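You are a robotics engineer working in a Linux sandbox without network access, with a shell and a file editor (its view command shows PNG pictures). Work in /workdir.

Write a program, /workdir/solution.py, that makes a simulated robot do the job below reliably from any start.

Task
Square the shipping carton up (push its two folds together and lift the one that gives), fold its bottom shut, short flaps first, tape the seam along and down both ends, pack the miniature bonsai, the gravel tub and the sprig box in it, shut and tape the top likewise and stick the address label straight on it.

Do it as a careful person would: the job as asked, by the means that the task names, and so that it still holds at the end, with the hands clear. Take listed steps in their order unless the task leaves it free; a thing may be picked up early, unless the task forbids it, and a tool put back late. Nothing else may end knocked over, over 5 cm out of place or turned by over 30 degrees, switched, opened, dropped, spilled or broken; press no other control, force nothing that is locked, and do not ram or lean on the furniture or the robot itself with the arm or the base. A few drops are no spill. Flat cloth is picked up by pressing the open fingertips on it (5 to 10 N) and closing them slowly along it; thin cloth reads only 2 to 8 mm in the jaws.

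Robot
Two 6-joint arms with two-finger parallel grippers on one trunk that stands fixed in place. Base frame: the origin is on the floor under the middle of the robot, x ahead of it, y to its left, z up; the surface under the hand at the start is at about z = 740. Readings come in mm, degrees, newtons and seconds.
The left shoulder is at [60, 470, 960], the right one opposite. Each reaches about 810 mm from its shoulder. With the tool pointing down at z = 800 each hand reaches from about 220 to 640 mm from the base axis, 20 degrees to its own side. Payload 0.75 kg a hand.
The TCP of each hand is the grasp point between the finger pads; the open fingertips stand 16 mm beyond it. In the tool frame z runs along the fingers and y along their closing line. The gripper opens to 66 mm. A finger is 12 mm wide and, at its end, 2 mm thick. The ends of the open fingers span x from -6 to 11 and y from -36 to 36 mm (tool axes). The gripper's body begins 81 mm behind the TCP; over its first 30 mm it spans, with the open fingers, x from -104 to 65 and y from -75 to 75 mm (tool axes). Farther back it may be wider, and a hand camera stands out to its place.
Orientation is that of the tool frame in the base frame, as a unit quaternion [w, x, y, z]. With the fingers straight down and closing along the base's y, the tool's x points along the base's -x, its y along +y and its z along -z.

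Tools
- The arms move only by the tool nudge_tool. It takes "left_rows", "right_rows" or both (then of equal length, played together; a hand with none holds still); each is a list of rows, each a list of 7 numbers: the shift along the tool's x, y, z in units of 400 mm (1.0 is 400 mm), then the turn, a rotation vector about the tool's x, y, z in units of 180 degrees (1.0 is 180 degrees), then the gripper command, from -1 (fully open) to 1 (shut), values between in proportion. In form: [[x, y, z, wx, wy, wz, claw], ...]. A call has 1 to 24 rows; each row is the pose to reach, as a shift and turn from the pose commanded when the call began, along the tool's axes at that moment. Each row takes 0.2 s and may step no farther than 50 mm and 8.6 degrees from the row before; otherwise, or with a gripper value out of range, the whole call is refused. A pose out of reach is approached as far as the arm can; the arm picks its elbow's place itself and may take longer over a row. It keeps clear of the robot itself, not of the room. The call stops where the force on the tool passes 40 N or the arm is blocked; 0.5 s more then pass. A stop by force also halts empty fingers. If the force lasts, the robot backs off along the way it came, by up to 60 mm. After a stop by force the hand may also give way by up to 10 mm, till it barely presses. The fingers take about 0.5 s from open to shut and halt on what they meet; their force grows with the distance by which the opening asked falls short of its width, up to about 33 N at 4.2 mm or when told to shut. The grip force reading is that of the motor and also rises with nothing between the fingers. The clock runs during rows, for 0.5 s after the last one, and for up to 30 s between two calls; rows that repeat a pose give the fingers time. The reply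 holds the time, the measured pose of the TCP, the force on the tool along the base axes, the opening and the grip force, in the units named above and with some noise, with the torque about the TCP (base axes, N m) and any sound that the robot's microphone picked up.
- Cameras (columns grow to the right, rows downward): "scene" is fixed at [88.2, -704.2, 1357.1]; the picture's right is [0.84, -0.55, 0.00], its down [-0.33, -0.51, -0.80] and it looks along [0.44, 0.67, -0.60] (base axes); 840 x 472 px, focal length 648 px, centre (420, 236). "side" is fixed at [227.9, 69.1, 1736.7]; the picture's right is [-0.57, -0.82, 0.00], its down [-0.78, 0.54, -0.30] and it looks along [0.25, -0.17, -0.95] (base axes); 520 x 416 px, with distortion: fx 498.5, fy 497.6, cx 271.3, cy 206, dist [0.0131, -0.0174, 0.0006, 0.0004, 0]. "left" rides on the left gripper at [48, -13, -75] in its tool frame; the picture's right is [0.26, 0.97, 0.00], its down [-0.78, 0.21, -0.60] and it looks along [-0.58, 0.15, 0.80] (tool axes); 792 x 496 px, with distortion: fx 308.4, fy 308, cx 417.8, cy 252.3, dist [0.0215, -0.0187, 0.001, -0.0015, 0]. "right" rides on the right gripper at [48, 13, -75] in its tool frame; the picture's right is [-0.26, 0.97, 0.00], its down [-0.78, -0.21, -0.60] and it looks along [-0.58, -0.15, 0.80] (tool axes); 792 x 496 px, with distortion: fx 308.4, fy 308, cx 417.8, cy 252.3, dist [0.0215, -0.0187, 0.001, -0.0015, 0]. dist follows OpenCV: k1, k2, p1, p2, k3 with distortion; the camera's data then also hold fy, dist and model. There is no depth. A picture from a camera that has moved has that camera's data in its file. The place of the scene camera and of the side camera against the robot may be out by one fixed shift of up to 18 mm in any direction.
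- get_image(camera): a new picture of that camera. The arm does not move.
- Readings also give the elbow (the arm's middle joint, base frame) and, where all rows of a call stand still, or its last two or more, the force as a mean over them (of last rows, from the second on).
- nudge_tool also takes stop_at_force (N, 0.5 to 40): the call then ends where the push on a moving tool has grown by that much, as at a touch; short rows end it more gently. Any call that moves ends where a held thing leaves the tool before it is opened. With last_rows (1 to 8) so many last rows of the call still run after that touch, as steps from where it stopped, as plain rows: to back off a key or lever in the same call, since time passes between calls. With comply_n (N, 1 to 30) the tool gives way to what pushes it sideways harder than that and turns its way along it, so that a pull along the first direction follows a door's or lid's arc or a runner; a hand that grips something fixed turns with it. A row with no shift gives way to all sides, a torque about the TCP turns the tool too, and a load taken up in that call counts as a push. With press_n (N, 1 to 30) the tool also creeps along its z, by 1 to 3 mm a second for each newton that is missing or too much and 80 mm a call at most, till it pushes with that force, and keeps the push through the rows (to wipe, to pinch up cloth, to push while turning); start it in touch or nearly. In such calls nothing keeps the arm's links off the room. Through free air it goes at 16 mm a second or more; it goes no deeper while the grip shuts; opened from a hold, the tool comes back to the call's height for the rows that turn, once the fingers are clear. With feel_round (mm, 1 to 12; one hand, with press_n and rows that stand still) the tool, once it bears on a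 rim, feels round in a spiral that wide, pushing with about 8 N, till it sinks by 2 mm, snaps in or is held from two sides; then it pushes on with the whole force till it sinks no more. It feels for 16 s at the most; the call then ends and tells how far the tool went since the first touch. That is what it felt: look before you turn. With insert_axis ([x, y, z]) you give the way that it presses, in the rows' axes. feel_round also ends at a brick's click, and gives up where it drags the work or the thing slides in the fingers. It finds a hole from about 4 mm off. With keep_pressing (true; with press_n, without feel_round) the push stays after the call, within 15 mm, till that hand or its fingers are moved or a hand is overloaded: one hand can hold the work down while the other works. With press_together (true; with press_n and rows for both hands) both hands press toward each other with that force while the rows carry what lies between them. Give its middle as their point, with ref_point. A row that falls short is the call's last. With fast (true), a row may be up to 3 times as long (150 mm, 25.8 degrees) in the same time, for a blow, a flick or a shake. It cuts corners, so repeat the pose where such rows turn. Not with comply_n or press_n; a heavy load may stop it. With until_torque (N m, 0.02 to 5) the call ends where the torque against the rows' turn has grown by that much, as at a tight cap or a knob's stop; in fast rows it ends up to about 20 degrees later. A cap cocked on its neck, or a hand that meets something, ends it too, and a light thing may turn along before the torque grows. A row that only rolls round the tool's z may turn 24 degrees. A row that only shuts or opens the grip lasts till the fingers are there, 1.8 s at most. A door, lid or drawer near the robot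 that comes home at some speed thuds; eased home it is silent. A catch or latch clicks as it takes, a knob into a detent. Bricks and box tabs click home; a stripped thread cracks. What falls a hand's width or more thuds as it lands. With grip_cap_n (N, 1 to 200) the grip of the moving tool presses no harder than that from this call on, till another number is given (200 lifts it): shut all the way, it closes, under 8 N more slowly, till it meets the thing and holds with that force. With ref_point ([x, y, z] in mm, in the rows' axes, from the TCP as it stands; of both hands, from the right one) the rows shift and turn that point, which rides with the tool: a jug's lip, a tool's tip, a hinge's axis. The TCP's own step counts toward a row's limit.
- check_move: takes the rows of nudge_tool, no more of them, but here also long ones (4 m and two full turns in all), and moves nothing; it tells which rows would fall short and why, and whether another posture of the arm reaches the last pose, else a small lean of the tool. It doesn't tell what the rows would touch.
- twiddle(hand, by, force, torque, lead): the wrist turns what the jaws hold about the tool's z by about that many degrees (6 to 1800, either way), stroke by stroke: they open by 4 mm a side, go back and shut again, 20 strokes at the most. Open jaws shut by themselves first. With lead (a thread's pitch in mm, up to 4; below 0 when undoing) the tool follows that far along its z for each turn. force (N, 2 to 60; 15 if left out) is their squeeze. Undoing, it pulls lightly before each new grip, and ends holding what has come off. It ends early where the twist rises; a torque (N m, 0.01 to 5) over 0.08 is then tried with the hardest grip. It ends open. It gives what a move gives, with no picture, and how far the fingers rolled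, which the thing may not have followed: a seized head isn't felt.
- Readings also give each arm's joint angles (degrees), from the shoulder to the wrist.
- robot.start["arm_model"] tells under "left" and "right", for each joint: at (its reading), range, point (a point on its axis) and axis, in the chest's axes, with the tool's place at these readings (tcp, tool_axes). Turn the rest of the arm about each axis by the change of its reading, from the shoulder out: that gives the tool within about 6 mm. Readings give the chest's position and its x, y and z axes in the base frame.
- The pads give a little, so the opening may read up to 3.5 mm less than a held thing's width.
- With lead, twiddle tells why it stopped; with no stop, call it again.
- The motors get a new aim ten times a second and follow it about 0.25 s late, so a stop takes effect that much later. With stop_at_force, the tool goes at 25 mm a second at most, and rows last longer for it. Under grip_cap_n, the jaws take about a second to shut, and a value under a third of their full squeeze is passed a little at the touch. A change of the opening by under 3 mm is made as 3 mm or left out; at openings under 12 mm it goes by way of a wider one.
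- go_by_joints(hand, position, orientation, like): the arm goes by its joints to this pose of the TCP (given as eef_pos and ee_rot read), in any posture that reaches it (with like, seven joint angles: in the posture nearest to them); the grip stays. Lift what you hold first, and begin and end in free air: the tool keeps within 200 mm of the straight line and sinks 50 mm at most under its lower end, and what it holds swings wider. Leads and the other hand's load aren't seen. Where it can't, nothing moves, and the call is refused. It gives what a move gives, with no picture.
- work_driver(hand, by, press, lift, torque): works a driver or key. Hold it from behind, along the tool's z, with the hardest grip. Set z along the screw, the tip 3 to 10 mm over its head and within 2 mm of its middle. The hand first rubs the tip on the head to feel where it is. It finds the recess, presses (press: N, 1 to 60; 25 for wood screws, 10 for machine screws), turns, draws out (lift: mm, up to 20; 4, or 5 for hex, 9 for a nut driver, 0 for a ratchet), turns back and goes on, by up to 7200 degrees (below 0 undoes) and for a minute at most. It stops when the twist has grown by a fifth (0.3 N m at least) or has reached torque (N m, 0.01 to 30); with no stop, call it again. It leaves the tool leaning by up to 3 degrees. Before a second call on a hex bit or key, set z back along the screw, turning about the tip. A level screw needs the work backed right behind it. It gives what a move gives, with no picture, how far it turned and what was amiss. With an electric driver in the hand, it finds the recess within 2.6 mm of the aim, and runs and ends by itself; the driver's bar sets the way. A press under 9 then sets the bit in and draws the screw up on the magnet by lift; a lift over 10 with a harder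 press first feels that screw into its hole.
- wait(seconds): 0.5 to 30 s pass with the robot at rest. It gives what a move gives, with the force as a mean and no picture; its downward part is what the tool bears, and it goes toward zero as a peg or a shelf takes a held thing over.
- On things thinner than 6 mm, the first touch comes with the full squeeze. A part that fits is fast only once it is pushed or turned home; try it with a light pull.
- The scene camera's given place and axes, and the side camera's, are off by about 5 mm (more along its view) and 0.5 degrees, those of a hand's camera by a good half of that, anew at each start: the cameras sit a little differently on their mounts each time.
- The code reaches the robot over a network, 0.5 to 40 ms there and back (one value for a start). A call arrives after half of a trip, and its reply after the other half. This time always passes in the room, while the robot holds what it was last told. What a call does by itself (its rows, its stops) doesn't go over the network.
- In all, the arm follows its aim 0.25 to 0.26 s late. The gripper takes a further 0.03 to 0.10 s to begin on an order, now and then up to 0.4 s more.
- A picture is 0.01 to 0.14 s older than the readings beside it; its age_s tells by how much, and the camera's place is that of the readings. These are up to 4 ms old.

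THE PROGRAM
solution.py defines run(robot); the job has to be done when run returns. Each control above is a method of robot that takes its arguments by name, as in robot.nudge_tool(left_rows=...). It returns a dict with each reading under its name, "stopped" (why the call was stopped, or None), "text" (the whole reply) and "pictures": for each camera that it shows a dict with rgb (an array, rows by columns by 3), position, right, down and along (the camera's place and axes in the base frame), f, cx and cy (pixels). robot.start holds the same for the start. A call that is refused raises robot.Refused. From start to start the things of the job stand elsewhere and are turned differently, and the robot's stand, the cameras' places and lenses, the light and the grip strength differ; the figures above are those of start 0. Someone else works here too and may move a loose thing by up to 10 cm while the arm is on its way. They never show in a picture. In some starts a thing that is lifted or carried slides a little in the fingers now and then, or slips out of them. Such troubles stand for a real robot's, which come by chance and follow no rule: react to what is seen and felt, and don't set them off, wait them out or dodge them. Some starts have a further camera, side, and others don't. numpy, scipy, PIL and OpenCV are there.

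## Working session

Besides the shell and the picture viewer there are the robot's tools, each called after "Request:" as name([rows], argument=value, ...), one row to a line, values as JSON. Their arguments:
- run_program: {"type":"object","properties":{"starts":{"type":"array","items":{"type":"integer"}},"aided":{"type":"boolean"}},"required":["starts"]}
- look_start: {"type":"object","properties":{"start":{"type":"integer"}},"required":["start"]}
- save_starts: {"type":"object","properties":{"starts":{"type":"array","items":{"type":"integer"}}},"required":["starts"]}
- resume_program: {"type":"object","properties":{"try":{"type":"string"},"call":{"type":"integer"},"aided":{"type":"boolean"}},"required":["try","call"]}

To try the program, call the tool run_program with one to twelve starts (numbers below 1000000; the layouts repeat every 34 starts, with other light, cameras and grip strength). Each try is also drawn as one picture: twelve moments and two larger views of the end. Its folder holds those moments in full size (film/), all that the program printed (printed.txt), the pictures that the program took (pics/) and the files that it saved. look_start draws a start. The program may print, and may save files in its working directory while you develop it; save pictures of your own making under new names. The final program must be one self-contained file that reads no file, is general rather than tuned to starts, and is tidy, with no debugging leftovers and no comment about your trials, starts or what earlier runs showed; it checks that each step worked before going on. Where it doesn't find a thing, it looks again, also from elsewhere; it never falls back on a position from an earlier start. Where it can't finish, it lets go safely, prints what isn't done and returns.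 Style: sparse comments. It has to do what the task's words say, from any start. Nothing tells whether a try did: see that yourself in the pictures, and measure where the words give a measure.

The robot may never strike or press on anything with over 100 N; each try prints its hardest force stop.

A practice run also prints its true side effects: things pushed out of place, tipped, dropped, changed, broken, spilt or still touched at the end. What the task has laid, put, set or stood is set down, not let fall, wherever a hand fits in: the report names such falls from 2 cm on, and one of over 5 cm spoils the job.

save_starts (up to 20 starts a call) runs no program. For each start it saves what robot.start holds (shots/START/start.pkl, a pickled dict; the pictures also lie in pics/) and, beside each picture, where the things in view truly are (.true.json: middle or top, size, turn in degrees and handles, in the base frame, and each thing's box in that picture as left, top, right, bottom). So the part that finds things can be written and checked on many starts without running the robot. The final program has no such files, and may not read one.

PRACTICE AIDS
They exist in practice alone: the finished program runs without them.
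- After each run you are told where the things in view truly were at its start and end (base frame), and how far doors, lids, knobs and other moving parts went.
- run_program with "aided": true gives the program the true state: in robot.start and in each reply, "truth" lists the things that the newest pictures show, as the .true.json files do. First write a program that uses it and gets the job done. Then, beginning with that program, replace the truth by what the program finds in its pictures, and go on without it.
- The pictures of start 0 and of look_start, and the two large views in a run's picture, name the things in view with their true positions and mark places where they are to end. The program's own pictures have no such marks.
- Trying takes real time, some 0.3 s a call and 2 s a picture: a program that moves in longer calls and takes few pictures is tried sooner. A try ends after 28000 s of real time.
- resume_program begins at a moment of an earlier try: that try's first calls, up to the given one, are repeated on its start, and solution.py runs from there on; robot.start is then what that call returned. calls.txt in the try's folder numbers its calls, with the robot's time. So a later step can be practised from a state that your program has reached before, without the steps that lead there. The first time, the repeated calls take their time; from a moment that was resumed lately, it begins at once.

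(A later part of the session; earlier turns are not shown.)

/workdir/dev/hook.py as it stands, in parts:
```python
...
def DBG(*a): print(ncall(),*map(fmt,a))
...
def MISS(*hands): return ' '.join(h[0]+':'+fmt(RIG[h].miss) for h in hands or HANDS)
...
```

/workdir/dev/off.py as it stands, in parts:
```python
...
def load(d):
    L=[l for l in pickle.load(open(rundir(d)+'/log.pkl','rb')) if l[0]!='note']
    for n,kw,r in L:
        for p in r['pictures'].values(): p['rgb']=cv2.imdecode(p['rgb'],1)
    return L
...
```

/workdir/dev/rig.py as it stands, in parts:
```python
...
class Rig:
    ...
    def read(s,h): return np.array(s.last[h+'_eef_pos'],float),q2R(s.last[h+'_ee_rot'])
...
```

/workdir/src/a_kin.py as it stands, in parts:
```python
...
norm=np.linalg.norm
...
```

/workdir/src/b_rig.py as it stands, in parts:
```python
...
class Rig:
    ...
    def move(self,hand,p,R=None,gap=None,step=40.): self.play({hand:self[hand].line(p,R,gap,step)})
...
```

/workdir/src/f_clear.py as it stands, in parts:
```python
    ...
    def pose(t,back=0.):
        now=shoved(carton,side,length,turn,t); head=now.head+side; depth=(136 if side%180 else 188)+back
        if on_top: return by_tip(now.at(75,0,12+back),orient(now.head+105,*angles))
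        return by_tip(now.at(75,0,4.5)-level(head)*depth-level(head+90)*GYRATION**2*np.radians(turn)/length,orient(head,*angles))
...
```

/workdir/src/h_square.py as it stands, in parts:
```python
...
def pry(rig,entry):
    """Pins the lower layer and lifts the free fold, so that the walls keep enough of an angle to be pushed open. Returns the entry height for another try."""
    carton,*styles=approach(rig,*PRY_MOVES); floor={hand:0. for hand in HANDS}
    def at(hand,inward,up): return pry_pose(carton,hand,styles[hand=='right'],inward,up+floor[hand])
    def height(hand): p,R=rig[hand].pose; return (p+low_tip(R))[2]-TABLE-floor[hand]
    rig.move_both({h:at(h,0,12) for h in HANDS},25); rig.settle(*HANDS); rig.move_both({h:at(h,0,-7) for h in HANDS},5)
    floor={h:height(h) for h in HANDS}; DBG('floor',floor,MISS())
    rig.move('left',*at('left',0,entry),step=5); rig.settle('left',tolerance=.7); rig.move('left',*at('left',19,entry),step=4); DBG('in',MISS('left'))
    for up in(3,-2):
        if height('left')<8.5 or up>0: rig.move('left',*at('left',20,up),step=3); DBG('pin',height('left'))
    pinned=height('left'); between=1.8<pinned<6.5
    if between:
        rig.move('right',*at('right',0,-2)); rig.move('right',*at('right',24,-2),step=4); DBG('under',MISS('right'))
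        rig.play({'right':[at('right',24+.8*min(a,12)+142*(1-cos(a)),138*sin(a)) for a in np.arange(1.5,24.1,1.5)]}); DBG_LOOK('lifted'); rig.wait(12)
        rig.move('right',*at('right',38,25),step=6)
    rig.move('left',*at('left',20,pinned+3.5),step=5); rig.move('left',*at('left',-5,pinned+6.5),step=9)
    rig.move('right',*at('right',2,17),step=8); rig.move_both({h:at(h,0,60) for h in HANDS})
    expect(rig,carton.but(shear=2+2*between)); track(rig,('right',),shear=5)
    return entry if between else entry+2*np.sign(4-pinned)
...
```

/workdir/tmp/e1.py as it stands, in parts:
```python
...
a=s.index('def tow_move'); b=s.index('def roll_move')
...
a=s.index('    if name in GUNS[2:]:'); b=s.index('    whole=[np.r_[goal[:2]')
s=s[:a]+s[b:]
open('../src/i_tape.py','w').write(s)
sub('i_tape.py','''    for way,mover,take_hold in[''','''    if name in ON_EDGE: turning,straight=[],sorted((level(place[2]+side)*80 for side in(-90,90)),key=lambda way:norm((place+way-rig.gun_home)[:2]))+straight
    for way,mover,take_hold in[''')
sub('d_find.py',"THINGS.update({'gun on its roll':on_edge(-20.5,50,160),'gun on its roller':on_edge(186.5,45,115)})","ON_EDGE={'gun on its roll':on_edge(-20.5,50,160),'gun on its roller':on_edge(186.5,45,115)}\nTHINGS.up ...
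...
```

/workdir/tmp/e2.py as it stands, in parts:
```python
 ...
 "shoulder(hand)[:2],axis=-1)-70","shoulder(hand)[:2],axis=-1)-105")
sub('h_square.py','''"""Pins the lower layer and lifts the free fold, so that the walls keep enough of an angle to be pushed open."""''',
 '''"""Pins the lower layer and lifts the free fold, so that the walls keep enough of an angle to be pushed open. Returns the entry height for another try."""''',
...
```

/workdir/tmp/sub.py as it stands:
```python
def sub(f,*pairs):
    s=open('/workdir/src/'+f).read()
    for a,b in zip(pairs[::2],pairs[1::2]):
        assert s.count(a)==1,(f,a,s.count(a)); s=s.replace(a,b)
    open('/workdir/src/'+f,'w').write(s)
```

```bash
cd /workdir && ./out 113_start58 '.' 170 | sed -n '/^276/,/== 3/p' | head -20; cat > tmp/q1.py <<'EOF'
import pickle,glob,numpy as np,re
for d in sorted(glob.glob('runs/113*')+glob.glob('runs/111*')):
    L=pickle.load(open(d+'/log.pkl','rb')); o=open(d+'/out.txt').read()
    for m in re.finditer(r'(\d+) pin ([-\d.]+)\n(?=\d+ under|Trouble)',o):
        k=int(m[1]); a,b=L[k+1][2],L[k+2][2]
        print(d[5:],k,m[2],a['right_eef_pos'],a['right_force'],'->',np.round(np.array(b['right_eef_pos'])-a['right_eef_pos']),b['right_force'],b['stopped'] and 'STOP',b['right_joint angles'])
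EOF
python3 tmp/q1.py
```

```text
276 in l:-0.9,-0.1,1.5
277 pin 4.6
278 pin 3.5
280 under r:2.3,-4.4,3.3
282 lifted l:3.8,-2,7.6 r:0.8,-4,-0.7 |T 493,-96 y-98 t1 kb-2 fb-2 lw19 rb3
291 track 3 <495,-91,-98.5 s5.6L 0,0,0,0> 95 0.6 |T 493,-91 y-99 t0 kb-1 lw6 rb1
291 station <385,15,-85.0 s48.0 0,0,0,0> 22 54,10,10,10,10,10,10,10,10
291 station <480,-95,-95.0 s5.6L 0,0,0,0> 17.6 7.2,7.7,10,10,9.3
297 track 3 <493,-91,-98.6 s6.0L 0,0,0,0> 98 0.6 |T 493,-91 y-99 t0 kb-1 lw6
297 shove right 0,8,3.5 False,110,0 <487,-98,-95.0 s6.0L 0,0,0,0>
309 track 3 <489,-97,-96.0 s5.6L 0,0,0,0> 98 0.5 |T 489,-97 y-96 t0 kb-1 lw5
309 station <480,-95,-95.0 s5.6L 0,0,0,0> 17.6 7.7,7.2,10,10,9.3
314 track 3 <489,-96,-95.7 s5.2L 0,0,0,0> 96 1 |T 489,-97 y-96 t0 kb-1 lw5
314 shove right 270,8,0.5 False,110,0 <480,-95,-95.2 s5.2L 0,0,0,0>
323 track 3 <472,-90,-97.5 s4.0L 0,0,0,0> 97 1.1 |T 473,-91 y-98 t0 kb-1 lw4
323 station <472,-90,-97.5 s4.0L 0,0,0,0> 20 6.5,10,10,10,3.5
331 track 3 <471,-91,-97.4 s4.5L 0,0,0,0> 93 0.6 |T 473,-91 y-98 t0 kb-1 lw4
339 7 l:0.6,-0.6,3.8 r:0.6,-2.3,-0.9 |T 473,-93 y-97 t0 kb-1 lw4
341 10 l:1,-1.2,4.2 r:1.6,-3.1,-2.1 |T 474,-93 y-97 t0 kb-1 lw7 rb1
343 15 l:0.9,-1.1,4 r:3.1,-3.5,-0.7 |T 474,-93 y-97 t0 kb-1 lw12 rb1
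111_start41 126 3.6 [376.6, -327.6, 780.1] [-0.9, -2.8, 4.3] -> [-1. 25.  1.] [0.7, -1.7, 1.9] None [-0.8, 34.9, 0.0, 131.7, 89.8, 59.3, -76.5]
111_start42 147 3.2 [373.2, -391.5, 781.7] [-1.8, -3.0, 6.4] -> [ 4. 21.  1.] [1.1, -3.3, 3.0] None [-13.9, 33.7, 0.0, 134.5, 85.4, 60.1, -79.7]
111_start43 141 3.2 [366.2, -394.8, 773.3] [-6.8, -2.4, 10.5] -> [ 4. 20.  1.] [1.9, -1.0, -0.4] None [-14.2, 34.0, 0.0, 135.0, 84.0, 58.1, 95.7]
111_start45 135 3 [309.2, -258.7, 776.3] [-1.0, -3.9, 4.8] -> [14. 12. -0.] [-6.3, -20.6, 22.6] None [12.1, 33.4, 0.0, 138.7, 101.6, 56.5, -76.5]
111_start48 146 3.2 [394.8, -414.6, 782.3] [-3.8, -1.0, 10.9] -> [-1. 21.  1.] [0.5, -1.9, 0.0] None [-17.3, 36.0, 0.0, 125.9, 73.4, 64.0, 109.1]
111_start49 159 3.5 [398.0, -333.4, 775.1] [0.7, -1.9, 2.1] -> [ 2. 17.  0.] [0.7, -4.6, -0.2] None [-2.3, 35.5, 0.0, 128.2, 88.4, 56.8, -70.8]
111_start50 204 3.3 [362.1, -468.8, 776.5] [-0.2, -1.0, 4.0] -> [ 4. 17.  1.] [0.3, -3.8, 3.4] None [-30.1, 33.7, 0.0, 135.3, 77.6, 60.1, -75.7]
111_start51 154 3.1 [398.6, -372.3, 784.2] [0.7, -2.1, 5.4] -> [ 1. 20.  0.] [1.7, -2.8, -1.3] None [-9.9, 35.9, 0.0, 126.7, 80.7, 62.3, 109.9]
111_start52 136 3.6 [422.5, -371.7, 786.3] [-2.7, -2.2, 3.1] -> [ 3. 14.  0.] [1.4, -5.6, 3.0] None [-10.2, 36.4, 0.0, 126.5, 89.0, 61.1, 112.0]
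111_start53 145 3.3 [366.3, -344.1, 780.3] [1.5, 0.4, 0.1] -> [ 3. 18.  0.] [-0.9, -1.9, -0.1] None [-3.6, 33.0, 0.0, 141.3, 105.7, 58.3, 92.6]
113_start54 128 3.6 [291.6, -373.5, 777.2] [2.8, -1.5, 1.9] -> [ 3. 22.  0.] [0.9, -2.1, 0.9] None [-9.4, 33.9, 0.0, 133.8, 60.1, 63.9, -76.8]
113_start55 219 3.8 [330.8, -314.8, 777.3] [-6.5, -3.6, 6.1] -> [ 7. 20.  0.] [-2.8, -4.6, 4.3] None [1.6, 32.9, 0.0, 140.7, 98.5, 57.6, 96.1]
113_start57 159 3.3 [402.4, -345.1, 774.1] [-6.3, -4.2, 5.0] -> [-0. 22. -0.] [1.1, -1.9, 0.3] None [-3.2, 35.3, 0.0, 128.2, 88.1, 56.1, 107.5]
113_start58 167 3 [334.3, -357.7, 775.9] [-9.8, -6.6, 10.7] -> [4. 2. 0.] [-1.1, 0.6, 2.9] STOP [-11.1, 32.8, 0.0, 147.9, 104.5, 58.9, -87.7]
113_start58 209 3.5 [337.1, -359.5, 776.3] [-4.9, -2.1, 5.8] -> [5. 4. 0.] [0.7, 1.1, 0.7] STOP [-10.7, 32.5, 0.0, 147.4, 104.8, 58.3, -86.9]
113_start58 278 3.5 [339.6, -360.0, 776.7] [-4.4, -0.9, 2.2] -> [ 6. 20.  0.] [-0.1, -3.4, 2.5] None [-6.7, 32.5, 0.0, 146.5, 107.1, 58.2, -86.7]
113_start59 148 3.5 [359.9, -304.4, 781.1] [-1.2, -4.0, 5.8] -> [11. 10.  0.] [-6.3, -14.0, 15.2] None [1.3, 34.3, 0.0, 134.4, 96.1, 58.4, 105.0]
113_start61 170 3.3 [287.5, -443.5, 781.0] [-0.8, -4.6, 7.3] -> [ 8. 14.  0.] [-1.5, -13.9, 12.1] None [-31.0, 33.0, 0.0, 138.9, 60.8, 63.5, -82.6]
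113_start63 134 3.2 [361.6, -322.0, 783.8] [-8.0, -6.4, 12.8] -> [ 4. 22.  1.] [-1.8, -2.4, 5.4] None [0.4, 33.4, 0.0, 138.7, 102.4, 59.2, -76.9]
113_start64 172 3.4 [485.0, -395.9, 792.3] [0.8, -1.3, 4.5] -> [-5. 15.  0.] [4.3, -4.6, -0.5] None [-12.3, 44.6, 0.0, 101.8, 67.5, 72.7, -56.2]
113_start65 141 5.4 [399.8, -411.8, 779.2] [-2.7, -2.1, 6.4] -> [ 1. 18.  0.] [2.2, -5.1, -0.6] None [-17.0, 35.4, 0.0, 129.3, 81.8, 60.5, -70.8]
113_start67 163 3.7 [390.9, -369.8, 783.1] [0.8, -2.0, 1.6] -> [ 2. 18.  0.] [0.7, -5.3, 3.1] None [-9.4, 34.2, 0.0, 135.2, 96.2, 59.4, 100.2]
```

```bash
cd /workdir/tmp && cat > ed.py <<'EOF'
from sub import sub
sub('h_square.py',
"""        rig.move('right',*at('right',0,-2)); rig.move('right',*at('right',24,-2),step=4); DBG('under',MISS('right'))
""","""        for up in(-2,0,1.5):
            rig.move('right',*at('right',0,up)); start=rig['right'].pose[0]; rig.move('right',*at('right',10,up),step=4); DBG('slide',up,rig['right'].pose[0]-start)
            if norm(rig['right'].pose[0]-start)>4.5: break
        rig.move('right',*at('right',24,up),step=4); DBG('under',MISS('right'))
""")
EOF
python3 ed.py && cd .. && ./bd
```

```text
(no output)
```

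Request:
run_program(starts=[88,90,92,94,68,69,70,71,72,73,76,99], aided=true)

```text
start 88: the program ran to its end; ended at 1240 s after 1042 calls; force stops 0; side effects: none; picture: runs/119_start88/film.png
truly, at the start (base frame, mm): shipping carton middle [399.0, -115.0, 742.0], turned -92.0 degrees; miniature bonsai middle [368.0, 59.0, 783.0], turned 160.0 degrees; shipping carton inside top [349.0, -113.0, 818.0], turned -92.0 degrees; gravel tub middle [308.0, 211.0, 771.0], turned 143.0 degrees; sprig box middle [483.0, 255.0, 757.0], turned 20.0 degrees; address label middle [588.0, 173.0, 815.0], turned -88.0 degrees; shipping carton left bottom flap middle [310.0, -77.0, 748.0], turned to 0.0 degrees (shut 90.0, open 0.0); shipping carton front bottom flap middle [305.0, -112.0, 742.0], turned to 0.0 degrees (shut 90.0, open 0.0); shipping carton left wall middle [400.0, -80.0, 748.0], turned to 2.0 degrees (shut 90.0, open 0.0); shipping carton back bottom flap middle [301.0, -262.0, 751.0], turned to 0.0 degrees (shut 90.0, open 0.0); shipping carton back wall middle [394.0, -265.0, 751.0], turned to 178.0 degrees (shut 90.0, open 0.0); shipping carton left top flap middle [490.0, -83.0, 748.0], turned to 0.0 degrees (shut 90.0, open 0.0); shipping carton front top flap middle [493.0, -118.0, 742.0], turned to 0.0 degrees (shut 90.0, open 0.0); shipping carton back top flap middle [488.0, -268.0, 751.0], turned to 0.0 degrees (shut 90.0, open 0.0); label feeder middle [614.0, 174.0, 777.0], turned -88.0 degrees; leaflet middle [701.0, -170.0, 873.0], turned -94.0 degrees
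truly, at the end (base frame, mm): shipping carton middle [435.0, -119.0, 797.0], turned -49.0 degrees; miniature bonsai middle [386.0, -178.0, 786.0], turned -6.0 degrees; shipping carton inside top [377.0, -169.0, 748.0], turned -49.0 degrees; gravel tub middle [431.0, -229.0, 778.0], turned -95.0 degrees; sprig box middle [335.0, -124.0, 765.0], turned -51.0 degrees; address label middle [361.0, -182.0, 855.0], turned -139.0 degrees; shipping carton right top flap middle [426.0, -226.0, 849.0], turned to 90.0 degrees (shut 90.0, open 0.0); shipping carton back top flap middle [349.0, -196.0, 853.0], turned to 90.3 degrees (shut 90.0, open 0.0); shipping carton back wall middle [320.0, -221.0, 797.0], turned to 90.7 degrees (shut 90.0, open 0.0); shipping carton right wall middle [451.0, -254.0, 797.0], turned to 89.3 degrees (shut 90.0, open 0.0); red tape gun middle [450.0, -547.0, 769.0], turned 18.0 degrees; shipping carton front top flap middle [406.0, -144.0, 853.0], turned to 90.2 degrees (shut 90.0, open 0.0); shipping carton left top flap middle [329.0, -115.0, 849.0], turned to 90.0 degrees (shut 90.0, open 0.0); shipping carton back bottom flap middle [349.0, -196.0, 742.0], turned to 90.0 degrees (shut 90.0, open 0.0); shipping carton front bottom flap middle [406.0, -144.0, 742.0], turned to 90.0 degrees (shut 90.0, open 0.0); shipping carton left wall middle [304.0, -86.0, 797.0], turned to 89.3 degrees (shut 90.0, open 0.0)
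truly, parts that move: shipping carton left bottom flap turns from 90 (shut) to 0 (open) degrees: 0 at the start, 0 to 141.5 on the way, 89.7 at the end; shipping carton front bottom flap turns from 90 (shut) to 0 (open) degrees: 0 at the start, -3.2 to 90.3 on the way, 90 at the end; shipping carton left wall turns from 90 (shut) to 0 (open) degrees: 2 at the start, 2 to 134.9 on the way, 89.3 at the end; shipping carton back bottom flap turns from 90 (shut) to 0 (open) degrees: 0 at the start, -7.2 to 90.3 on the way, 90 at the end; shipping carton back wall turns from 90 (shut) to 0 (open) degrees: 178 at the start, 45.1 to 178 on the way, 90.7 at the end; shipping carton left top flap turns from 90 (shut) to 0 (open) degrees: 0 at the start, 0 to 141.2 on the way, 90 at the end; shipping carton front top flap turns from 90 (shut) to 0 (open) degrees: 0 at the start, -44.5 to 90.3 on the way, 90.2 at the end; shipping carton back top flap turns from 90 (shut) to 0 (open) degrees: 0 at the start, -44.5 to 90.3 on the way, 90.3 at the end

start 90: the program ran to its end; ended at 439 s after 209 calls; force stops 0; side effects: none; picture: runs/119_start90/film.png
truly, at the start (base frame, mm): shipping carton middle [357.0, -119.0, 742.0], turned -101.0 degrees; miniature bonsai middle [310.0, 230.0, 783.0], turned -176.0 degrees; shipping carton inside top [308.0, -109.0, 818.0], turned -101.0 degrees; gravel tub middle [318.0, 88.0, 771.0], turned -7.0 degrees; sprig box middle [412.0, 191.0, 757.0], turned -7.0 degrees; address label middle [557.0, 115.0, 815.0], turned -105.0 degrees; shipping carton left bottom flap middle [275.0, -67.0, 748.0], turned to 0.0 degrees (shut 90.0, open 0.0); shipping carton front bottom flap middle [265.0, -101.0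, 742.0], turned to 0.0 degrees (shut 90.0, open 0.0); shipping carton left wall middle [363.0, -84.0, 748.0], turned to 2.0 degrees (shut 90.0, open 0.0); shipping carton back bottom flap middle [236.0, -248.0, 751.0], turned to 0.0 degrees (shut 90.0, open 0.0); shipping carton left top flap middle [452.0, -102.0, 748.0], turned to 0.0 degrees (shut 90.0, open 0.0); shipping carton back wall middle [328.0, -266.0, 751.0], turned to 178.0 degrees (shut 90.0, open 0.0); shipping carton front top flap middle [449.0, -137.0, 742.0], turned to 0.0 degrees (shut 90.0, open 0.0); shipping carton right bottom flap middle [233.0, -283.0, 744.0], turned to -0.0 degrees (shut 90.0, open 0.0); shipping carton right wall middle [321.0, -301.0, 744.0], turned to 2.0 degrees (shut 90.0, open 0.0); shipping carton back top flap middle [420.0, -284.0, 751.0], turned to 0.0 degrees (shut 90.0, open 0.0)
truly, at the end (base frame, mm): miniature bonsai middle [284.0, 312.0, 783.0], turned -166.0 degrees; shipping carton inside top [292.0, -150.0, 818.0], turned -97.0 degrees; gravel tub middle [544.0, 317.0, 771.0], turned 31.0 degrees; sprig box middle [414.0, 313.0, 757.0], turned 7.0 degrees; address label middle [557.0, 115.0, 815.0], turned -105.0 degrees; shipping carton right wall middle [320.0, -340.0, 744.0], turned to 2.0 degrees (shut 90.0, open 0.0); shipping carton back wall middle [324.0, -305.0, 751.0], turned to 178.0 degrees (shut 90.0, open 0.0); shipping carton right top flap middle [409.0, -351.0, 744.0], turned to -0.0 degrees (shut 90.0, open 0.0); shipping carton back top flap middle [417.0, -316.0, 751.0], turned to 0.0 degrees (shut 90.0, open 0.0); red tape gun middle [399.0, -581.0, 769.0], turned 19.0 degrees; shipping carton right bottom flap middle [230.0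, -329.0, 744.0], turned to -0.0 degrees (shut 90.0, open 0.0); shipping carton back bottom flap middle [231.0, -294.0, 751.0], turned to 0.0 degrees (shut 90.0, open 0.0); shipping carton front top flap middle [435.0, -167.0, 742.0], turned to 0.0 degrees (shut 90.0, open 0.0); shipping carton front bottom flap middle [248.0, -145.0, 742.0], turned to 0.0 degrees (shut 90.0, open 0.0); shipping carton left wall middle [345.0, -121.0, 748.0], turned to 2.0 degrees (shut 90.0, open 0.0); shipping carton left top flap middle [435.0, -132.0, 748.0], turned to 0.0 degrees (shut 90.0, open 0.0)
truly, parts that move: shipping carton left bottom flap turns from 90 (shut) to 0 (open) degrees: 0 at the start, 0 to 0 on the way, 0 at the end; shipping carton front bottom flap turns from 90 (shut) to 0 (open) degrees: 0 at the start, 0 to 0 on the way, 0 at the end; shipping carton left wall turns from 90 (shut) to 0 (open) degrees: 2 at the start, 2 to 2 on the way, 2 at the end; shipping carton back bottom flap turns from 90 (shut) to 0 (open) degrees: 0 at the start, 0 to 0 on the way, 0 at the end; shipping carton left top flap turns from 90 (shut) to 0 (open) degrees: 0 at the start, 0 to 0 on the way, 0 at the end; shipping carton back wall turns from 90 (shut) to 0 (open) degrees: 178 at the start, 178 to 178 on the way, 178 at the end; shipping carton front top flap turns from 90 (shut) to 0 (open) degrees: 0 at the start, 0 to 0 on the way, 0 at the end; shipping carton right bottom flap turns from 90 (shut) to 0 (open) degrees: -0 at the start, -0 to -0 on the way, -0 at the end

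start 92: the program ran to its end; ended at 1778 s after 1507 calls; force stops 0; side effects: none; picture: runs/119_start92/film.png
truly, at the start (base frame, mm): shipping carton middle [405.0, -145.0, 742.0], turned -79.0 degrees; miniature bonsai middle [574.0, 261.0, 783.0], turned -52.0 degrees; shipping carton inside top [356.0, -154.0, 818.0], turned -79.0 degrees; gravel tub middle [466.0, 97.0, 771.0], turned -175.0 degrees; sprig box middle [371.0, 109.0, 757.0], turned 163.0 degrees; address label middle [585.0, 113.0, 815.0], turned -114.0 degrees; shipping carton left bottom flap middle [310.0, -127.0, 748.0], turned to 0.0 degrees (shut 90.0, open 0.0); shipping carton front bottom flap middle [313.0, -162.0, 742.0], turned to 0.0 degrees (shut 90.0, open 0.0); shipping carton left wall middle [399.0, -110.0, 748.0], turned to 2.0 degrees (shut 90.0, open 0.0); shipping carton back bottom flap middle [340.0, -309.0, 751.0], turned to 0.0 degrees (shut 90.0, open 0.0); shipping carton left top flap middle [487.0, -94.0, 748.0], turned to 0.0 degrees (shut 90.0, open 0.0); shipping carton front top flap middle [497.0, -128.0, 742.0], turned to 0.0 degrees (shut 90.0, open 0.0); shipping carton back wall middle [433.0, -292.0, 751.0], turned to 178.0 degrees (shut 90.0, open 0.0); shipping carton back top flap middle [525.0, -275.0, 751.0], turned to 0.0 degrees (shut 90.0, open 0.0); label feeder middle [608.0, 103.0, 777.0], turned -114.0 degrees
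truly, at the end (base frame, mm): shipping carton middle [436.0, -116.0, 797.0], turned -47.0 degrees; miniature bonsai middle [388.0, -175.0, 788.0], turned -99.0 degrees; gravel tub middle [436.0, -227.0, 778.0], turned -11.0 degrees; sprig box middle [337.0, -123.0, 765.0], turned 131.0 degrees; address label middle [364.0, -181.0, 855.0], turned -138.0 degrees; shipping carton right top flap middle [429.0, -223.0, 849.0], turned to 89.9 degrees (shut 90.0, open 0.0); shipping carton back top flap middle [352.0, -195.0, 853.0], turned to 90.3 degrees (shut 90.0, open 0.0); shipping carton back wall middle [324.0, -221.0, 797.0], turned to 90.7 degrees (shut 90.0, open 0.0); shipping carton right wall middle [455.0, -251.0, 797.0], turned to 89.3 degrees (shut 90.0, open 0.0); red tape gun middle [509.0, -486.0, 769.0], turned 0.0 degrees; shipping carton front top flap middle [408.0, -142.0, 853.0], turned to 90.2 degrees (shut 90.0, open 0.0); shipping carton left top flap middle [330.0, -114.0, 849.0], turned to 89.9 degrees (shut 90.0, open 0.0); shipping carton back bottom flap middle [352.0, -195.0, 742.0], turned to 90.0 degrees (shut 90.0, open 0.0); shipping carton left wall middle [304.0, -86.0, 797.0], turned to 89.3 degrees (shut 90.0, open 0.0); shipping carton left bottom flap middle [330.0, -114.0, 745.0], turned to 89.7 degrees (shut 90.0, open 0.0)
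truly, parts that move: shipping carton left bottom flap turns from 90 (shut) to 0 (open) degrees: 0 at the start, 0 to 141.3 on the way, 89.7 at the end; shipping carton front bottom flap turns from 90 (shut) to 0 (open) degrees: 0 at the start, -4.9 to 90.3 on the way, 90 at the end; shipping carton left wall turns from 90 (shut) to 0 (open) degrees: 2 at the start, 2 to 133.6 on the way, 89.3 at the end; shipping carton back bottom flap turns from 90 (shut) to 0 (open) degrees: 0 at the start, -5.2 to 90.3 on the way, 90 at the end; shipping carton left top flap turns from 90 (shut) to 0 (open) degrees: 0 at the start, 0 to 141.1 on the way, 89.9 at the end; shipping carton front top flap turns from 90 (shut) to 0 (open) degrees: 0 at the start, -44.7 to 90.3 on the way, 90.2 at the end; shipping carton back wall turns from 90 (shut) to 0 (open) degrees: 178 at the start, 46.4 to 178 on the way, 90.7 at the end; shipping carton back top flap turns from 90 (shut) to 0 (open) degrees: 0 at the start, -44.5 to 90.3 on the way, 90.3 at the end

start 94: the program ran to its end; ended at 1728 s after 1361 calls; force stops 5, the hardest at 43 N; side effects: none; picture: runs/119_start94/film.png
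truly, at the start (base frame, mm): shipping carton middle [536.0, -219.0, 742.0], turned -94.0 degrees; miniature bonsai middle [299.0, -10.0, 783.0], turned 30.0 degrees; shipping carton inside top [486.0, -216.0, 818.0], turned -94.0 degrees; gravel tub middle [360.0, 81.0, 771.0], turned 124.0 degrees; sprig box middle [495.0, -29.0, 757.0], turned -11.0 degrees; address label middle [547.0, 102.0, 815.0], turned -93.0 degrees; shipping carton back bottom flap middle [433.0, -363.0, 751.0], turned to 0.0 degrees (shut 90.0, open 0.0); shipping carton back wall middle [526.0, -369.0, 751.0], turned to 178.0 degrees (shut 90.0, open 0.0); shipping carton front bottom flap middle [442.0, -213.0, 742.0], turned to 0.0 degrees (shut 90.0, open 0.0); label feeder middle [573.0, 101.0, 777.0], turned -93.0 degrees; shipping carton left bottom flap middle [448.0, -179.0, 748.0], turned to 0.0 degrees (shut 90.0, open 0.0); shipping carton left wall middle [538.0, -184.0, 748.0], turned to 2.0 degrees (shut 90.0, open 0.0); shipping carton back top flap middle [620.0, -375.0, 751.0], turned to 0.0 degrees (shut 90.0, open 0.0); red tape gun middle [526.0, -583.0, 769.0], turned 12.0 degrees; shipping carton front top flap middle [630.0, -226.0, 742.0], turned to 0.0 degrees (shut 90.0, open 0.0); shipping carton left top flap middle [628.0, -190.0, 748.0], turned to 0.0 degrees (shut 90.0, open 0.0)
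truly, at the end (base frame, mm): shipping carton middle [420.0, -126.0, 797.0], turned -36.0 degrees; miniature bonsai middle [385.0, -199.0, 789.0], turned 123.0 degrees; shipping carton inside top [374.0, -188.0, 748.0], turned -36.0 degrees; gravel tub middle [439.0, -226.0, 778.0], turned -69.0 degrees; sprig box middle [330.0, -148.0, 765.0], turned -39.0 degrees; address label middle [547.0, 102.0, 815.0], turned -93.0 degrees; shipping carton back top flap middle [352.0, -219.0, 853.0], turned to 90.2 degrees (shut 90.0, open 0.0); shipping carton right top flap middle [434.0, -232.0, 849.0], turned to 90.0 degrees (shut 90.0, open 0.0); shipping carton back wall middle [329.0, -250.0, 798.0], turned to 90.5 degrees (shut 90.0, open 0.0); shipping carton right wall middle [464.0, -255.0, 798.0], turned to 89.5 degrees (shut 90.0, open 0.0); shipping carton front top flap middle [397.0, -157.0, 853.0], turned to 90.3 degrees (shut 90.0, open 0.0); shipping carton left top flap middle [315.0, -144.0, 849.0], turned to 90.0 degrees (shut 90.0, open 0.0); shipping carton back bottom flap middle [352.0, -220.0, 742.0], turned to 90.0 degrees (shut 90.0, open 0.0); red tape gun middle [532.0, -585.0, 769.0], turned 11.0 degrees; shipping carton left wall middle [284.0, -122.0, 798.0], turned to 89.5 degrees (shut 90.0, open 0.0); shipping carton front bottom flap middle [397.0, -157.0, 742.0], turned to 89.8 degrees (shut 90.0, open 0.0)
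truly, parts that move: shipping carton back bottom flap turns from 90 (shut) to 0 (open) degrees: 0 at the start, -6.3 to 90.3 on the way, 90 at the end; shipping carton back wall turns from 90 (shut) to 0 (open) degrees: 178 at the start, 45.3 to 178 on the way, 90.5 at the end; shipping carton front bottom flap turns from 90 (shut) to 0 (open) degrees: 0 at the start, -2.1 to 90.3 on the way, 89.8 at the end; shipping carton left bottom flap turns from 90 (shut) to 0 (open) degrees: 0 at the start, 0 to 141 on the way, 89.7 at the end; shipping carton left wall turns from 90 (shut) to 0 (open) degrees: 2 at the start, 2 to 134.7 on the way, 89.5 at the end; shipping carton back top flap turns from 90 (shut) to 0 (open) degrees: 0 at the start, -44.6 to 90.3 on the way, 90.2 at the end; shipping carton front top flap turns from 90 (shut) to 0 (open) degrees: 0 at the start, -44.5 to 90.3 on the way, 90.3 at the end; shipping carton left top flap turns from 90 (shut) to 0 (open) degrees: 0 at the start, 0 to 141 on the way, 90 at the end

start 68: the program ran to its end; ended at 1256 s after 1083 calls; force stops 0; side effects: none; picture: runs/119_start68/film.png
truly, at the start (base frame, mm): shipping carton middle [378.0, -83.0, 742.0], turned -62.0 degrees; miniature bonsai middle [362.0, 198.0, 783.0], turned 145.0 degrees; shipping carton inside top [334.0, -106.0, 818.0], turned -62.0 degrees; gravel tub middle [288.0, 104.0, 771.0], turned -175.0 degrees; sprig box middle [497.0, 205.0, 757.0], turned 128.0 degrees; address label middle [607.0, 207.0, 815.0], turned -89.0 degrees; shipping carton left bottom flap middle [282.0, -94.0, 748.0], turned to 0.0 degrees (shut 90.0, open 0.0); shipping carton front bottom flap middle [294.0, -127.0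, 742.0], turned to 0.0 degrees (shut 90.0, open 0.0); shipping carton left wall middle [361.0, -52.0, 748.0], turned to 2.0 degrees (shut 90.0, open 0.0); shipping carton back bottom flap middle [364.0, -260.0, 751.0], turned to 0.0 degrees (shut 90.0, open 0.0); shipping carton back wall middle [447.0, -216.0, 751.0], turned to 178.0 degrees (shut 90.0, open 0.0); shipping carton right bottom flap middle [384.0, -289.0, 744.0], turned to -0.0 degrees (shut 90.0, open 0.0); shipping carton left top flap middle [441.0, -11.0, 748.0], turned to 0.0 degrees (shut 90.0, open 0.0); shipping carton right wall middle [464.0, -247.0, 744.0], turned to 2.0 degrees (shut 90.0, open 0.0); shipping carton front top flap middle [461.0, -40.0, 742.0], turned to 0.0 degrees (shut 90.0, open 0.0); shipping carton back top flap middle [530.0, -173.0, 751.0], turned to 0.0 degrees (shut 90.0, open 0.0)
truly, at the end (base frame, mm): shipping carton middle [434.0, -117.0, 797.0], turned -48.0 degrees; miniature bonsai middle [390.0, -177.0, 788.0], turned -54.0 degrees; shipping carton inside top [377.0, -168.0, 748.0], turned -48.0 degrees; gravel tub middle [432.0, -224.0, 778.0], turned 19.0 degrees; sprig box middle [334.0, -125.0, 765.0], turned 129.0 degrees; address label middle [359.0, -180.0, 855.0], turned -138.0 degrees; shipping carton right top flap middle [426.0, -224.0, 849.0], turned to 90.0 degrees (shut 90.0, open 0.0); shipping carton back top flap middle [349.0, -195.0, 853.0], turned to 90.3 degrees (shut 90.0, open 0.0); shipping carton back wall middle [321.0, -221.0, 797.0], turned to 90.6 degrees (shut 90.0, open 0.0); shipping carton right wall middle [452.0, -252.0, 797.0], turned to 89.4 degrees (shut 90.0, open 0.0); shipping carton front top flap middle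 [406.0, -143.0, 853.0], turned to 90.2 degrees (shut 90.0, open 0.0); shipping carton left top flap middle [329.0, -114.0, 849.0], turned to 90.0 degrees (shut 90.0, open 0.0); red tape gun middle [555.0, -475.0, 769.0], turned 10.0 degrees; shipping carton back bottom flap middle [349.0, -195.0, 742.0], turned to 90.0 degrees (shut 90.0, open 0.0); shipping carton front bottom flap middle [406.0, -143.0, 742.0], turned to 90.0 degrees (shut 90.0, open 0.0); shipping carton left wall middle [303.0, -85.0, 797.0], turned to 89.4 degrees (shut 90.0, open 0.0)
truly, parts that move: shipping carton left bottom flap turns from 90 (shut) to 0 (open) degrees: 0 at the start, 0 to 141.2 on the way, 89.7 at the end; shipping carton front bottom flap turns from 90 (shut) to 0 (open) degrees: 0 at the start, -2.8 to 90.3 on the way, 90 at the end; shipping carton left wall turns from 90 (shut) to 0 (open) degrees: 2 at the start, 2 to 134.7 on the way, 89.4 at the end; shipping carton back bottom flap turns from 90 (shut) to 0 (open) degrees: 0 at the start, -5.5 to 90.3 on the way, 90 at the end; shipping carton back wall turns from 90 (shut) to 0 (open) degrees: 178 at the start, 45.3 to 178 on the way, 90.6 at the end; shipping carton right bottom flap turns from 90 (shut) to 0 (open) degrees: -0 at the start, -0.1 to 141.1 on the way, 89.7 at the end; shipping carton left top flap turns from 90 (shut) to 0 (open) degrees: 0 at the start, 0 to 141.2 on the way, 90 at the end; shipping carton right wall turns from 90 (shut) to 0 (open) degrees: 2 at the start, 2 to 134.7 on the way, 89.4 at the end

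start 69: the program ran to its end; ended at 772 s after 416 calls; force stops 0; side effects: post tree is still touched; picture: runs/119_start69/film.png
truly, at the start (base frame, mm): shipping carton middle [423.0, -92.0, 742.0], turned -95.0 degrees; miniature bonsai middle [360.0, 124.0, 783.0], turned -84.0 degrees; shipping carton inside top [374.0, -88.0, 818.0], turned -95.0 degrees; gravel tub middle [374.0, 203.0, 771.0], turned 100.0 degrees; sprig box middle [256.0, 223.0, 757.0], turned -92.0 degrees; address label middle [505.0, 170.0, 815.0], turned -90.0 degrees; label feeder middle [531.0, 170.0, 777.0], turned -90.0 degrees; shipping carton back bottom flap middle [316.0, -233.0, 751.0], turned to 0.0 degrees (shut 90.0, open 0.0); shipping carton front bottom flap middle [330.0, -84.0, 742.0], turned to 0.0 degrees (shut 90.0, open 0.0); shipping carton left bottom flap middle [337.0, -49.0, 748.0], turned to 0.0 degrees (shut 90.0, open 0.0); shipping carton back wall middle [410.0, -241.0, 751.0], turned to 178.0 degrees (shut 90.0, open 0.0); shipping carton right bottom flap middle [317.0, -268.0, 744.0], turned to -0.0 degrees (shut 90.0, open 0.0); shipping carton left wall middle [426.0, -57.0, 748.0], turned to 2.0 degrees (shut 90.0, open 0.0); shipping carton right wall middle [407.0, -277.0, 744.0], turned to 2.0 degrees (shut 90.0, open 0.0); shipping carton back top flap middle [503.0, -250.0, 751.0], turned to 0.0 degrees (shut 90.0, open 0.0); shipping carton front top flap middle [516.0, -100.0, 742.0], turned to 0.0 degrees (shut 90.0, open 0.0)
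truly, at the end (base frame, mm): miniature bonsai middle [367.0, 117.0, 783.0], turned -77.0 degrees; shipping carton inside top [472.0, -89.0, 819.0], turned -95.0 degrees; gravel tub middle [388.0, 310.0, 771.0], turned 114.0 degrees; sprig box middle [261.0, 309.0, 757.0], turned -49.0 degrees; address label middle [505.0, 170.0, 815.0], turned -90.0 degrees; label feeder middle [531.0, 170.0, 777.0], turned -90.0 degrees; shipping carton left bottom flap middle [435.0, -51.0, 748.0], turned to 0.3 degrees (shut 90.0, open 0.0); shipping carton front bottom flap middle [428.0, -86.0, 742.0], turned to 0.0 degrees (shut 90.0, open 0.0); shipping carton left wall middle [525.0, -58.0, 748.0], turned to 2.0 degrees (shut 90.0, open 0.0); red tape gun middle [414.0, -506.0, 769.0], turned 10.0 degrees; shipping carton left top flap middle [614.0, -66.0, 748.0], turned to 0.4 degrees (shut 90.0, open 0.0); shipping carton right bottom flap middle [417.0, -270.0, 745.0], turned to 0.5 degrees (shut 90.0, open 0.0); shipping carton front top flap middle [615.0, -101.0, 742.0], turned to -0.0 degrees (shut 90.0, open 0.0); shipping carton back bottom flap middle [416.0, -235.0, 751.0], turned to -0.4 degrees (shut 90.0, open 0.0); shipping carton right wall middle [506.0, -278.0, 744.0], turned to 2.0 degrees (shut 90.0, open 0.0); shipping carton back wall middle [509.0, -243.0, 751.0], turned to 178.0 degrees (shut 90.0, open 0.0)
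truly, parts that move: shipping carton back bottom flap turns from 90 (shut) to 0 (open) degrees: 0 at the start, -1.1 to 2.8 on the way, -0.4 at the end; shipping carton front bottom flap turns from 90 (shut) to 0 (open) degrees: 0 at the start, -0.3 to 1.5 on the way, 0 at the end; shipping carton left bottom flap turns from 90 (shut) to 0 (open) degrees: 0 at the start, -1.3 to 0.7 on the way, 0.3 at the end; shipping carton back wall turns from 90 (shut) to 0 (open) degrees: 178 at the start, 178 to 178 on the way, 178 at the end; shipping carton right bottom flap turns from 90 (shut) to 0 (open) degrees: -0 at the start, -2.3 to 1.5 on the way, 0.5 at the end; shipping carton left wall turns from 90 (shut) to 0 (open) degrees: 2 at the start, 2 to 2 on the way, 2 at the end; shipping carton right wall turns from 90 (shut) to 0 (open) degrees: 2 at the start, 2 to 2 on the way, 2 at the end; shipping carton back top flap turns from 90 (shut) to 0 (open) degrees: 0 at the start, -0.2 to 0.5 on the way, -0.2 at the end

start 70: the program ran to its end; ended at 1874 s after 1404 calls; force stops 0; side effects: none; picture: runs/119_start70/film.png
truly, at the start (base frame, mm): shipping carton middle [450.0, -105.0, 742.0], turned -90.0 degrees; miniature bonsai middle [560.0, 51.0, 783.0], turned 41.0 degrees; shipping carton inside top [400.0, -105.0, 818.0], turned -90.0 degrees; gravel tub middle [445.0, 232.0, 771.0], turned -13.0 degrees; sprig box middle [323.0, 105.0, 757.0], turned -154.0 degrees; address label middle [555.0, 170.0, 815.0], turned -90.0 degrees; shipping carton left bottom flap middle [360.0, -70.0, 748.0], turned to 0.0 degrees (shut 90.0, open 0.0); shipping carton front bottom flap middle [356.0, -105.0, 742.0], turned to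 0.0 degrees (shut 90.0, open 0.0); shipping carton back bottom flap middle [356.0, -255.0, 751.0], turned to 0.0 degrees (shut 90.0, open 0.0); shipping carton left wall middle [450.0, -70.0, 748.0], turned to 2.0 degrees (shut 90.0, open 0.0); shipping carton right bottom flap middle [360.0, -290.0, 744.0], turned to -0.0 degrees (shut 90.0, open 0.0); shipping carton back wall middle [450.0, -255.0, 751.0], turned to 178.0 degrees (shut 90.0, open 0.0); label feeder middle [581.0, 170.0, 777.0], turned -90.0 degrees; shipping carton right wall middle [450.0, -290.0, 744.0], turned to 2.0 degrees (shut 90.0, open 0.0); shipping carton left top flap middle [540.0, -70.0, 748.0], turned to 0.0 degrees (shut 90.0, open 0.0); shipping carton front top flap middle [544.0, -105.0, 742.0], turned to 0.0 degrees (shut 90.0, open 0.0)
truly, at the end (base frame, mm): shipping carton middle [432.0, -123.0, 797.0], turned -50.0 degrees; miniature bonsai middle [381.0, -180.0, 786.0], turned -101.0 degrees; shipping carton inside top [373.0, -172.0, 748.0], turned -50.0 degrees; gravel tub middle [425.0, -232.0, 778.0], turned 146.0 degrees; sprig box middle [332.0, -128.0, 765.0], turned 126.0 degrees; address label middle [358.0, -189.0, 855.0], turned -140.0 degrees; shipping carton right top flap middle [421.0, -229.0, 849.0], turned to 89.9 degrees (shut 90.0, open 0.0); shipping carton back top flap middle [344.0, -199.0, 853.0], turned to 90.3 degrees (shut 90.0, open 0.0); shipping carton back wall middle [315.0, -223.0, 797.0], turned to 90.6 degrees (shut 90.0, open 0.0); shipping carton right wall middle [446.0, -259.0, 797.0], turned to 89.4 degrees (shut 90.0, open 0.0); red tape gun middle [467.0, -509.0, 769.0], turned 10.0 degrees; shipping carton front top flap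 middle [403.0, -148.0, 853.0], turned to 90.2 degrees (shut 90.0, open 0.0); shipping carton left top flap middle [326.0, -117.0, 849.0], turned to 89.9 degrees (shut 90.0, open 0.0); shipping carton back bottom flap middle [344.0, -199.0, 742.0], turned to 90.0 degrees (shut 90.0, open 0.0); shipping carton front bottom flap middle [403.0, -148.0, 742.0], turned to 90.0 degrees (shut 90.0, open 0.0); shipping carton left wall middle [301.0, -88.0, 797.0], turned to 89.4 degrees (shut 90.0, open 0.0)
truly, parts that move: shipping carton left bottom flap turns from 90 (shut) to 0 (open) degrees: 0 at the start, 0 to 141.3 on the way, 89.7 at the end; shipping carton front bottom flap turns from 90 (shut) to 0 (open) degrees: 0 at the start, -4.4 to 90.3 on the way, 90 at the end; shipping carton back bottom flap turns from 90 (shut) to 0 (open) degrees: 0 at the start, -6.3 to 90.3 on the way, 90 at the end; shipping carton left wall turns from 90 (shut) to 0 (open) degrees: 2 at the start, 2 to 135 on the way, 89.4 at the end; shipping carton right bottom flap turns from 90 (shut) to 0 (open) degrees: -0 at the start, -1.1 to 141.4 on the way, 89.7 at the end; shipping carton back wall turns from 90 (shut) to 0 (open) degrees: 178 at the start, 45 to 178 on the way, 90.6 at the end; shipping carton right wall turns from 90 (shut) to 0 (open) degrees: 2 at the start, 2 to 135 on the way, 89.4 at the end; shipping carton left top flap turns from 90 (shut) to 0 (open) degrees: 0 at the start, 0 to 141.1 on the way, 89.9 at the end

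start 71: the program ran to its end; ended at 1313 s after 1108 calls; force stops 0; side effects: none; picture: runs/119_start71/film.png
truly, at the start (base frame, mm): miniature bonsai middle [388.0, 240.0, 783.0], turned -116.0 degrees; shipping carton inside top [359.0, -202.0, 818.0], turned -64.0 degrees; gravel tub middle [504.0, 5.0, 771.0], turned 164.0 degrees; sprig box middle [349.0, 26.0, 757.0], turned -28.0 degrees; address label middle [603.0, 113.0, 815.0], turned -83.0 degrees; shipping carton back wall middle [469.0, -315.0, 751.0], turned to 178.0 degrees (shut 90.0, open 0.0); shipping carton back bottom flap middle [385.0, -356.0, 751.0], turned to 0.0 degrees (shut 90.0, open 0.0); shipping carton back top flap middle [554.0, -274.0, 751.0], turned to 0.0 degrees (shut 90.0, open 0.0); shipping carton left wall middle [388.0, -149.0, 748.0], turned to 2.0 degrees (shut 90.0, open 0.0); shipping carton front bottom flap middle [319.0, -222.0, 742.0], turned to 0.0 degrees (shut 90.0, open 0.0); shipping carton front top flap middle [488.0, -139.0, 742.0], turned to 0.0 degrees (shut 90.0, open 0.0); shipping carton left bottom flap middle [307.0, -188.0, 748.0], turned to 0.0 degrees (shut 90.0, open 0.0); shipping carton left top flap middle [469.0, -109.0, 748.0], turned to 0.0 degrees (shut 90.0, open 0.0); leaflet middle [760.0, -358.0, 873.0], turned -85.0 degrees; medium roof middle [610.0, 835.0, 749.0], turned -90.0 degrees; red tape gun middle [468.0, -578.0, 769.0], turned -12.0 degrees
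truly, at the end (base frame, mm): miniature bonsai middle [384.0, -186.0, 788.0], turned -63.0 degrees; shipping carton inside top [376.0, -175.0, 748.0], turned -50.0 degrees; gravel tub middle [428.0, -238.0, 778.0], turned -68.0 degrees; sprig box middle [336.0, -131.0, 765.0], turned -50.0 degrees; address label middle [361.0, -192.0, 855.0], turned -140.0 degrees; shipping carton right top flap middle [423.0, -232.0, 849.0], turned to 90.0 degrees (shut 90.0, open 0.0); shipping carton back top flap middle [347.0, -201.0, 853.0], turned to 90.3 degrees (shut 90.0, open 0.0); shipping carton back wall middle [318.0, -226.0, 797.0], turned to 90.6 degrees (shut 90.0, open 0.0); shipping carton right wall middle [448.0, -261.0, 797.0], turned to 89.4 degrees (shut 90.0, open 0.0); shipping carton front top flap middle [405.0, -150.0, 853.0], turned to 90.2 degrees (shut 90.0, open 0.0); red tape gun middle [472.0, -578.0, 769.0], turned -12.0 degrees; shipping carton left top flap middle [329.0, -119.0, 849.0], turned to 90.0 degrees (shut 90.0, open 0.0); shipping carton back bottom flap middle [347.0, -201.0, 742.0], turned to 90.0 degrees (shut 90.0, open 0.0); shipping carton front bottom flap middle [405.0, -150.0, 742.0], turned to 90.0 degrees (shut 90.0, open 0.0); shipping carton left wall middle [304.0, -90.0, 797.0], turned to 89.4 degrees (shut 90.0, open 0.0); shipping carton left bottom flap middle [329.0, -119.0, 745.0], turned to 89.7 degrees (shut 90.0, open 0.0)
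truly, parts that move: shipping carton back wall turns from 90 (shut) to 0 (open) degrees: 178 at the start, 45.5 to 178 on the way, 90.6 at the end; shipping carton back bottom flap turns from 90 (shut) to 0 (open) degrees: 0 at the start, -5.7 to 90.3 on the way, 90 at the end; shipping carton back top flap turns from 90 (shut) to 0 (open) degrees: 0 at the start, -45.3 to 90.3 on the way, 90.3 at the end; shipping carton left wall turns from 90 (shut) to 0 (open) degrees: 2 at the start, 2 to 134.5 on the way, 89.4 at the end; shipping carton front bottom flap turns from 90 (shut) to 0 (open) degrees: 0 at the start, -4.1 to 90.3 on the way, 90 at the end; shipping carton front top flap turns from 90 (shut) to 0 (open) degrees: 0 at the start, -44.8 to 90.3 on the way, 90.2 at the end; shipping carton left bottom flap turns from 90 (shut) to 0 (open) degrees: 0 at the start, 0 to 141.3 on the way, 89.7 at the end; shipping carton left top flap turns from 90 (shut) to 0 (open) degrees: 0 at the start, 0 to 141.5 on the way, 90 at the end

start 72: the program ran to its end; ended at 1361 s after 1142 calls; force stops 0; side effects: none; picture: runs/119_start72/film.png
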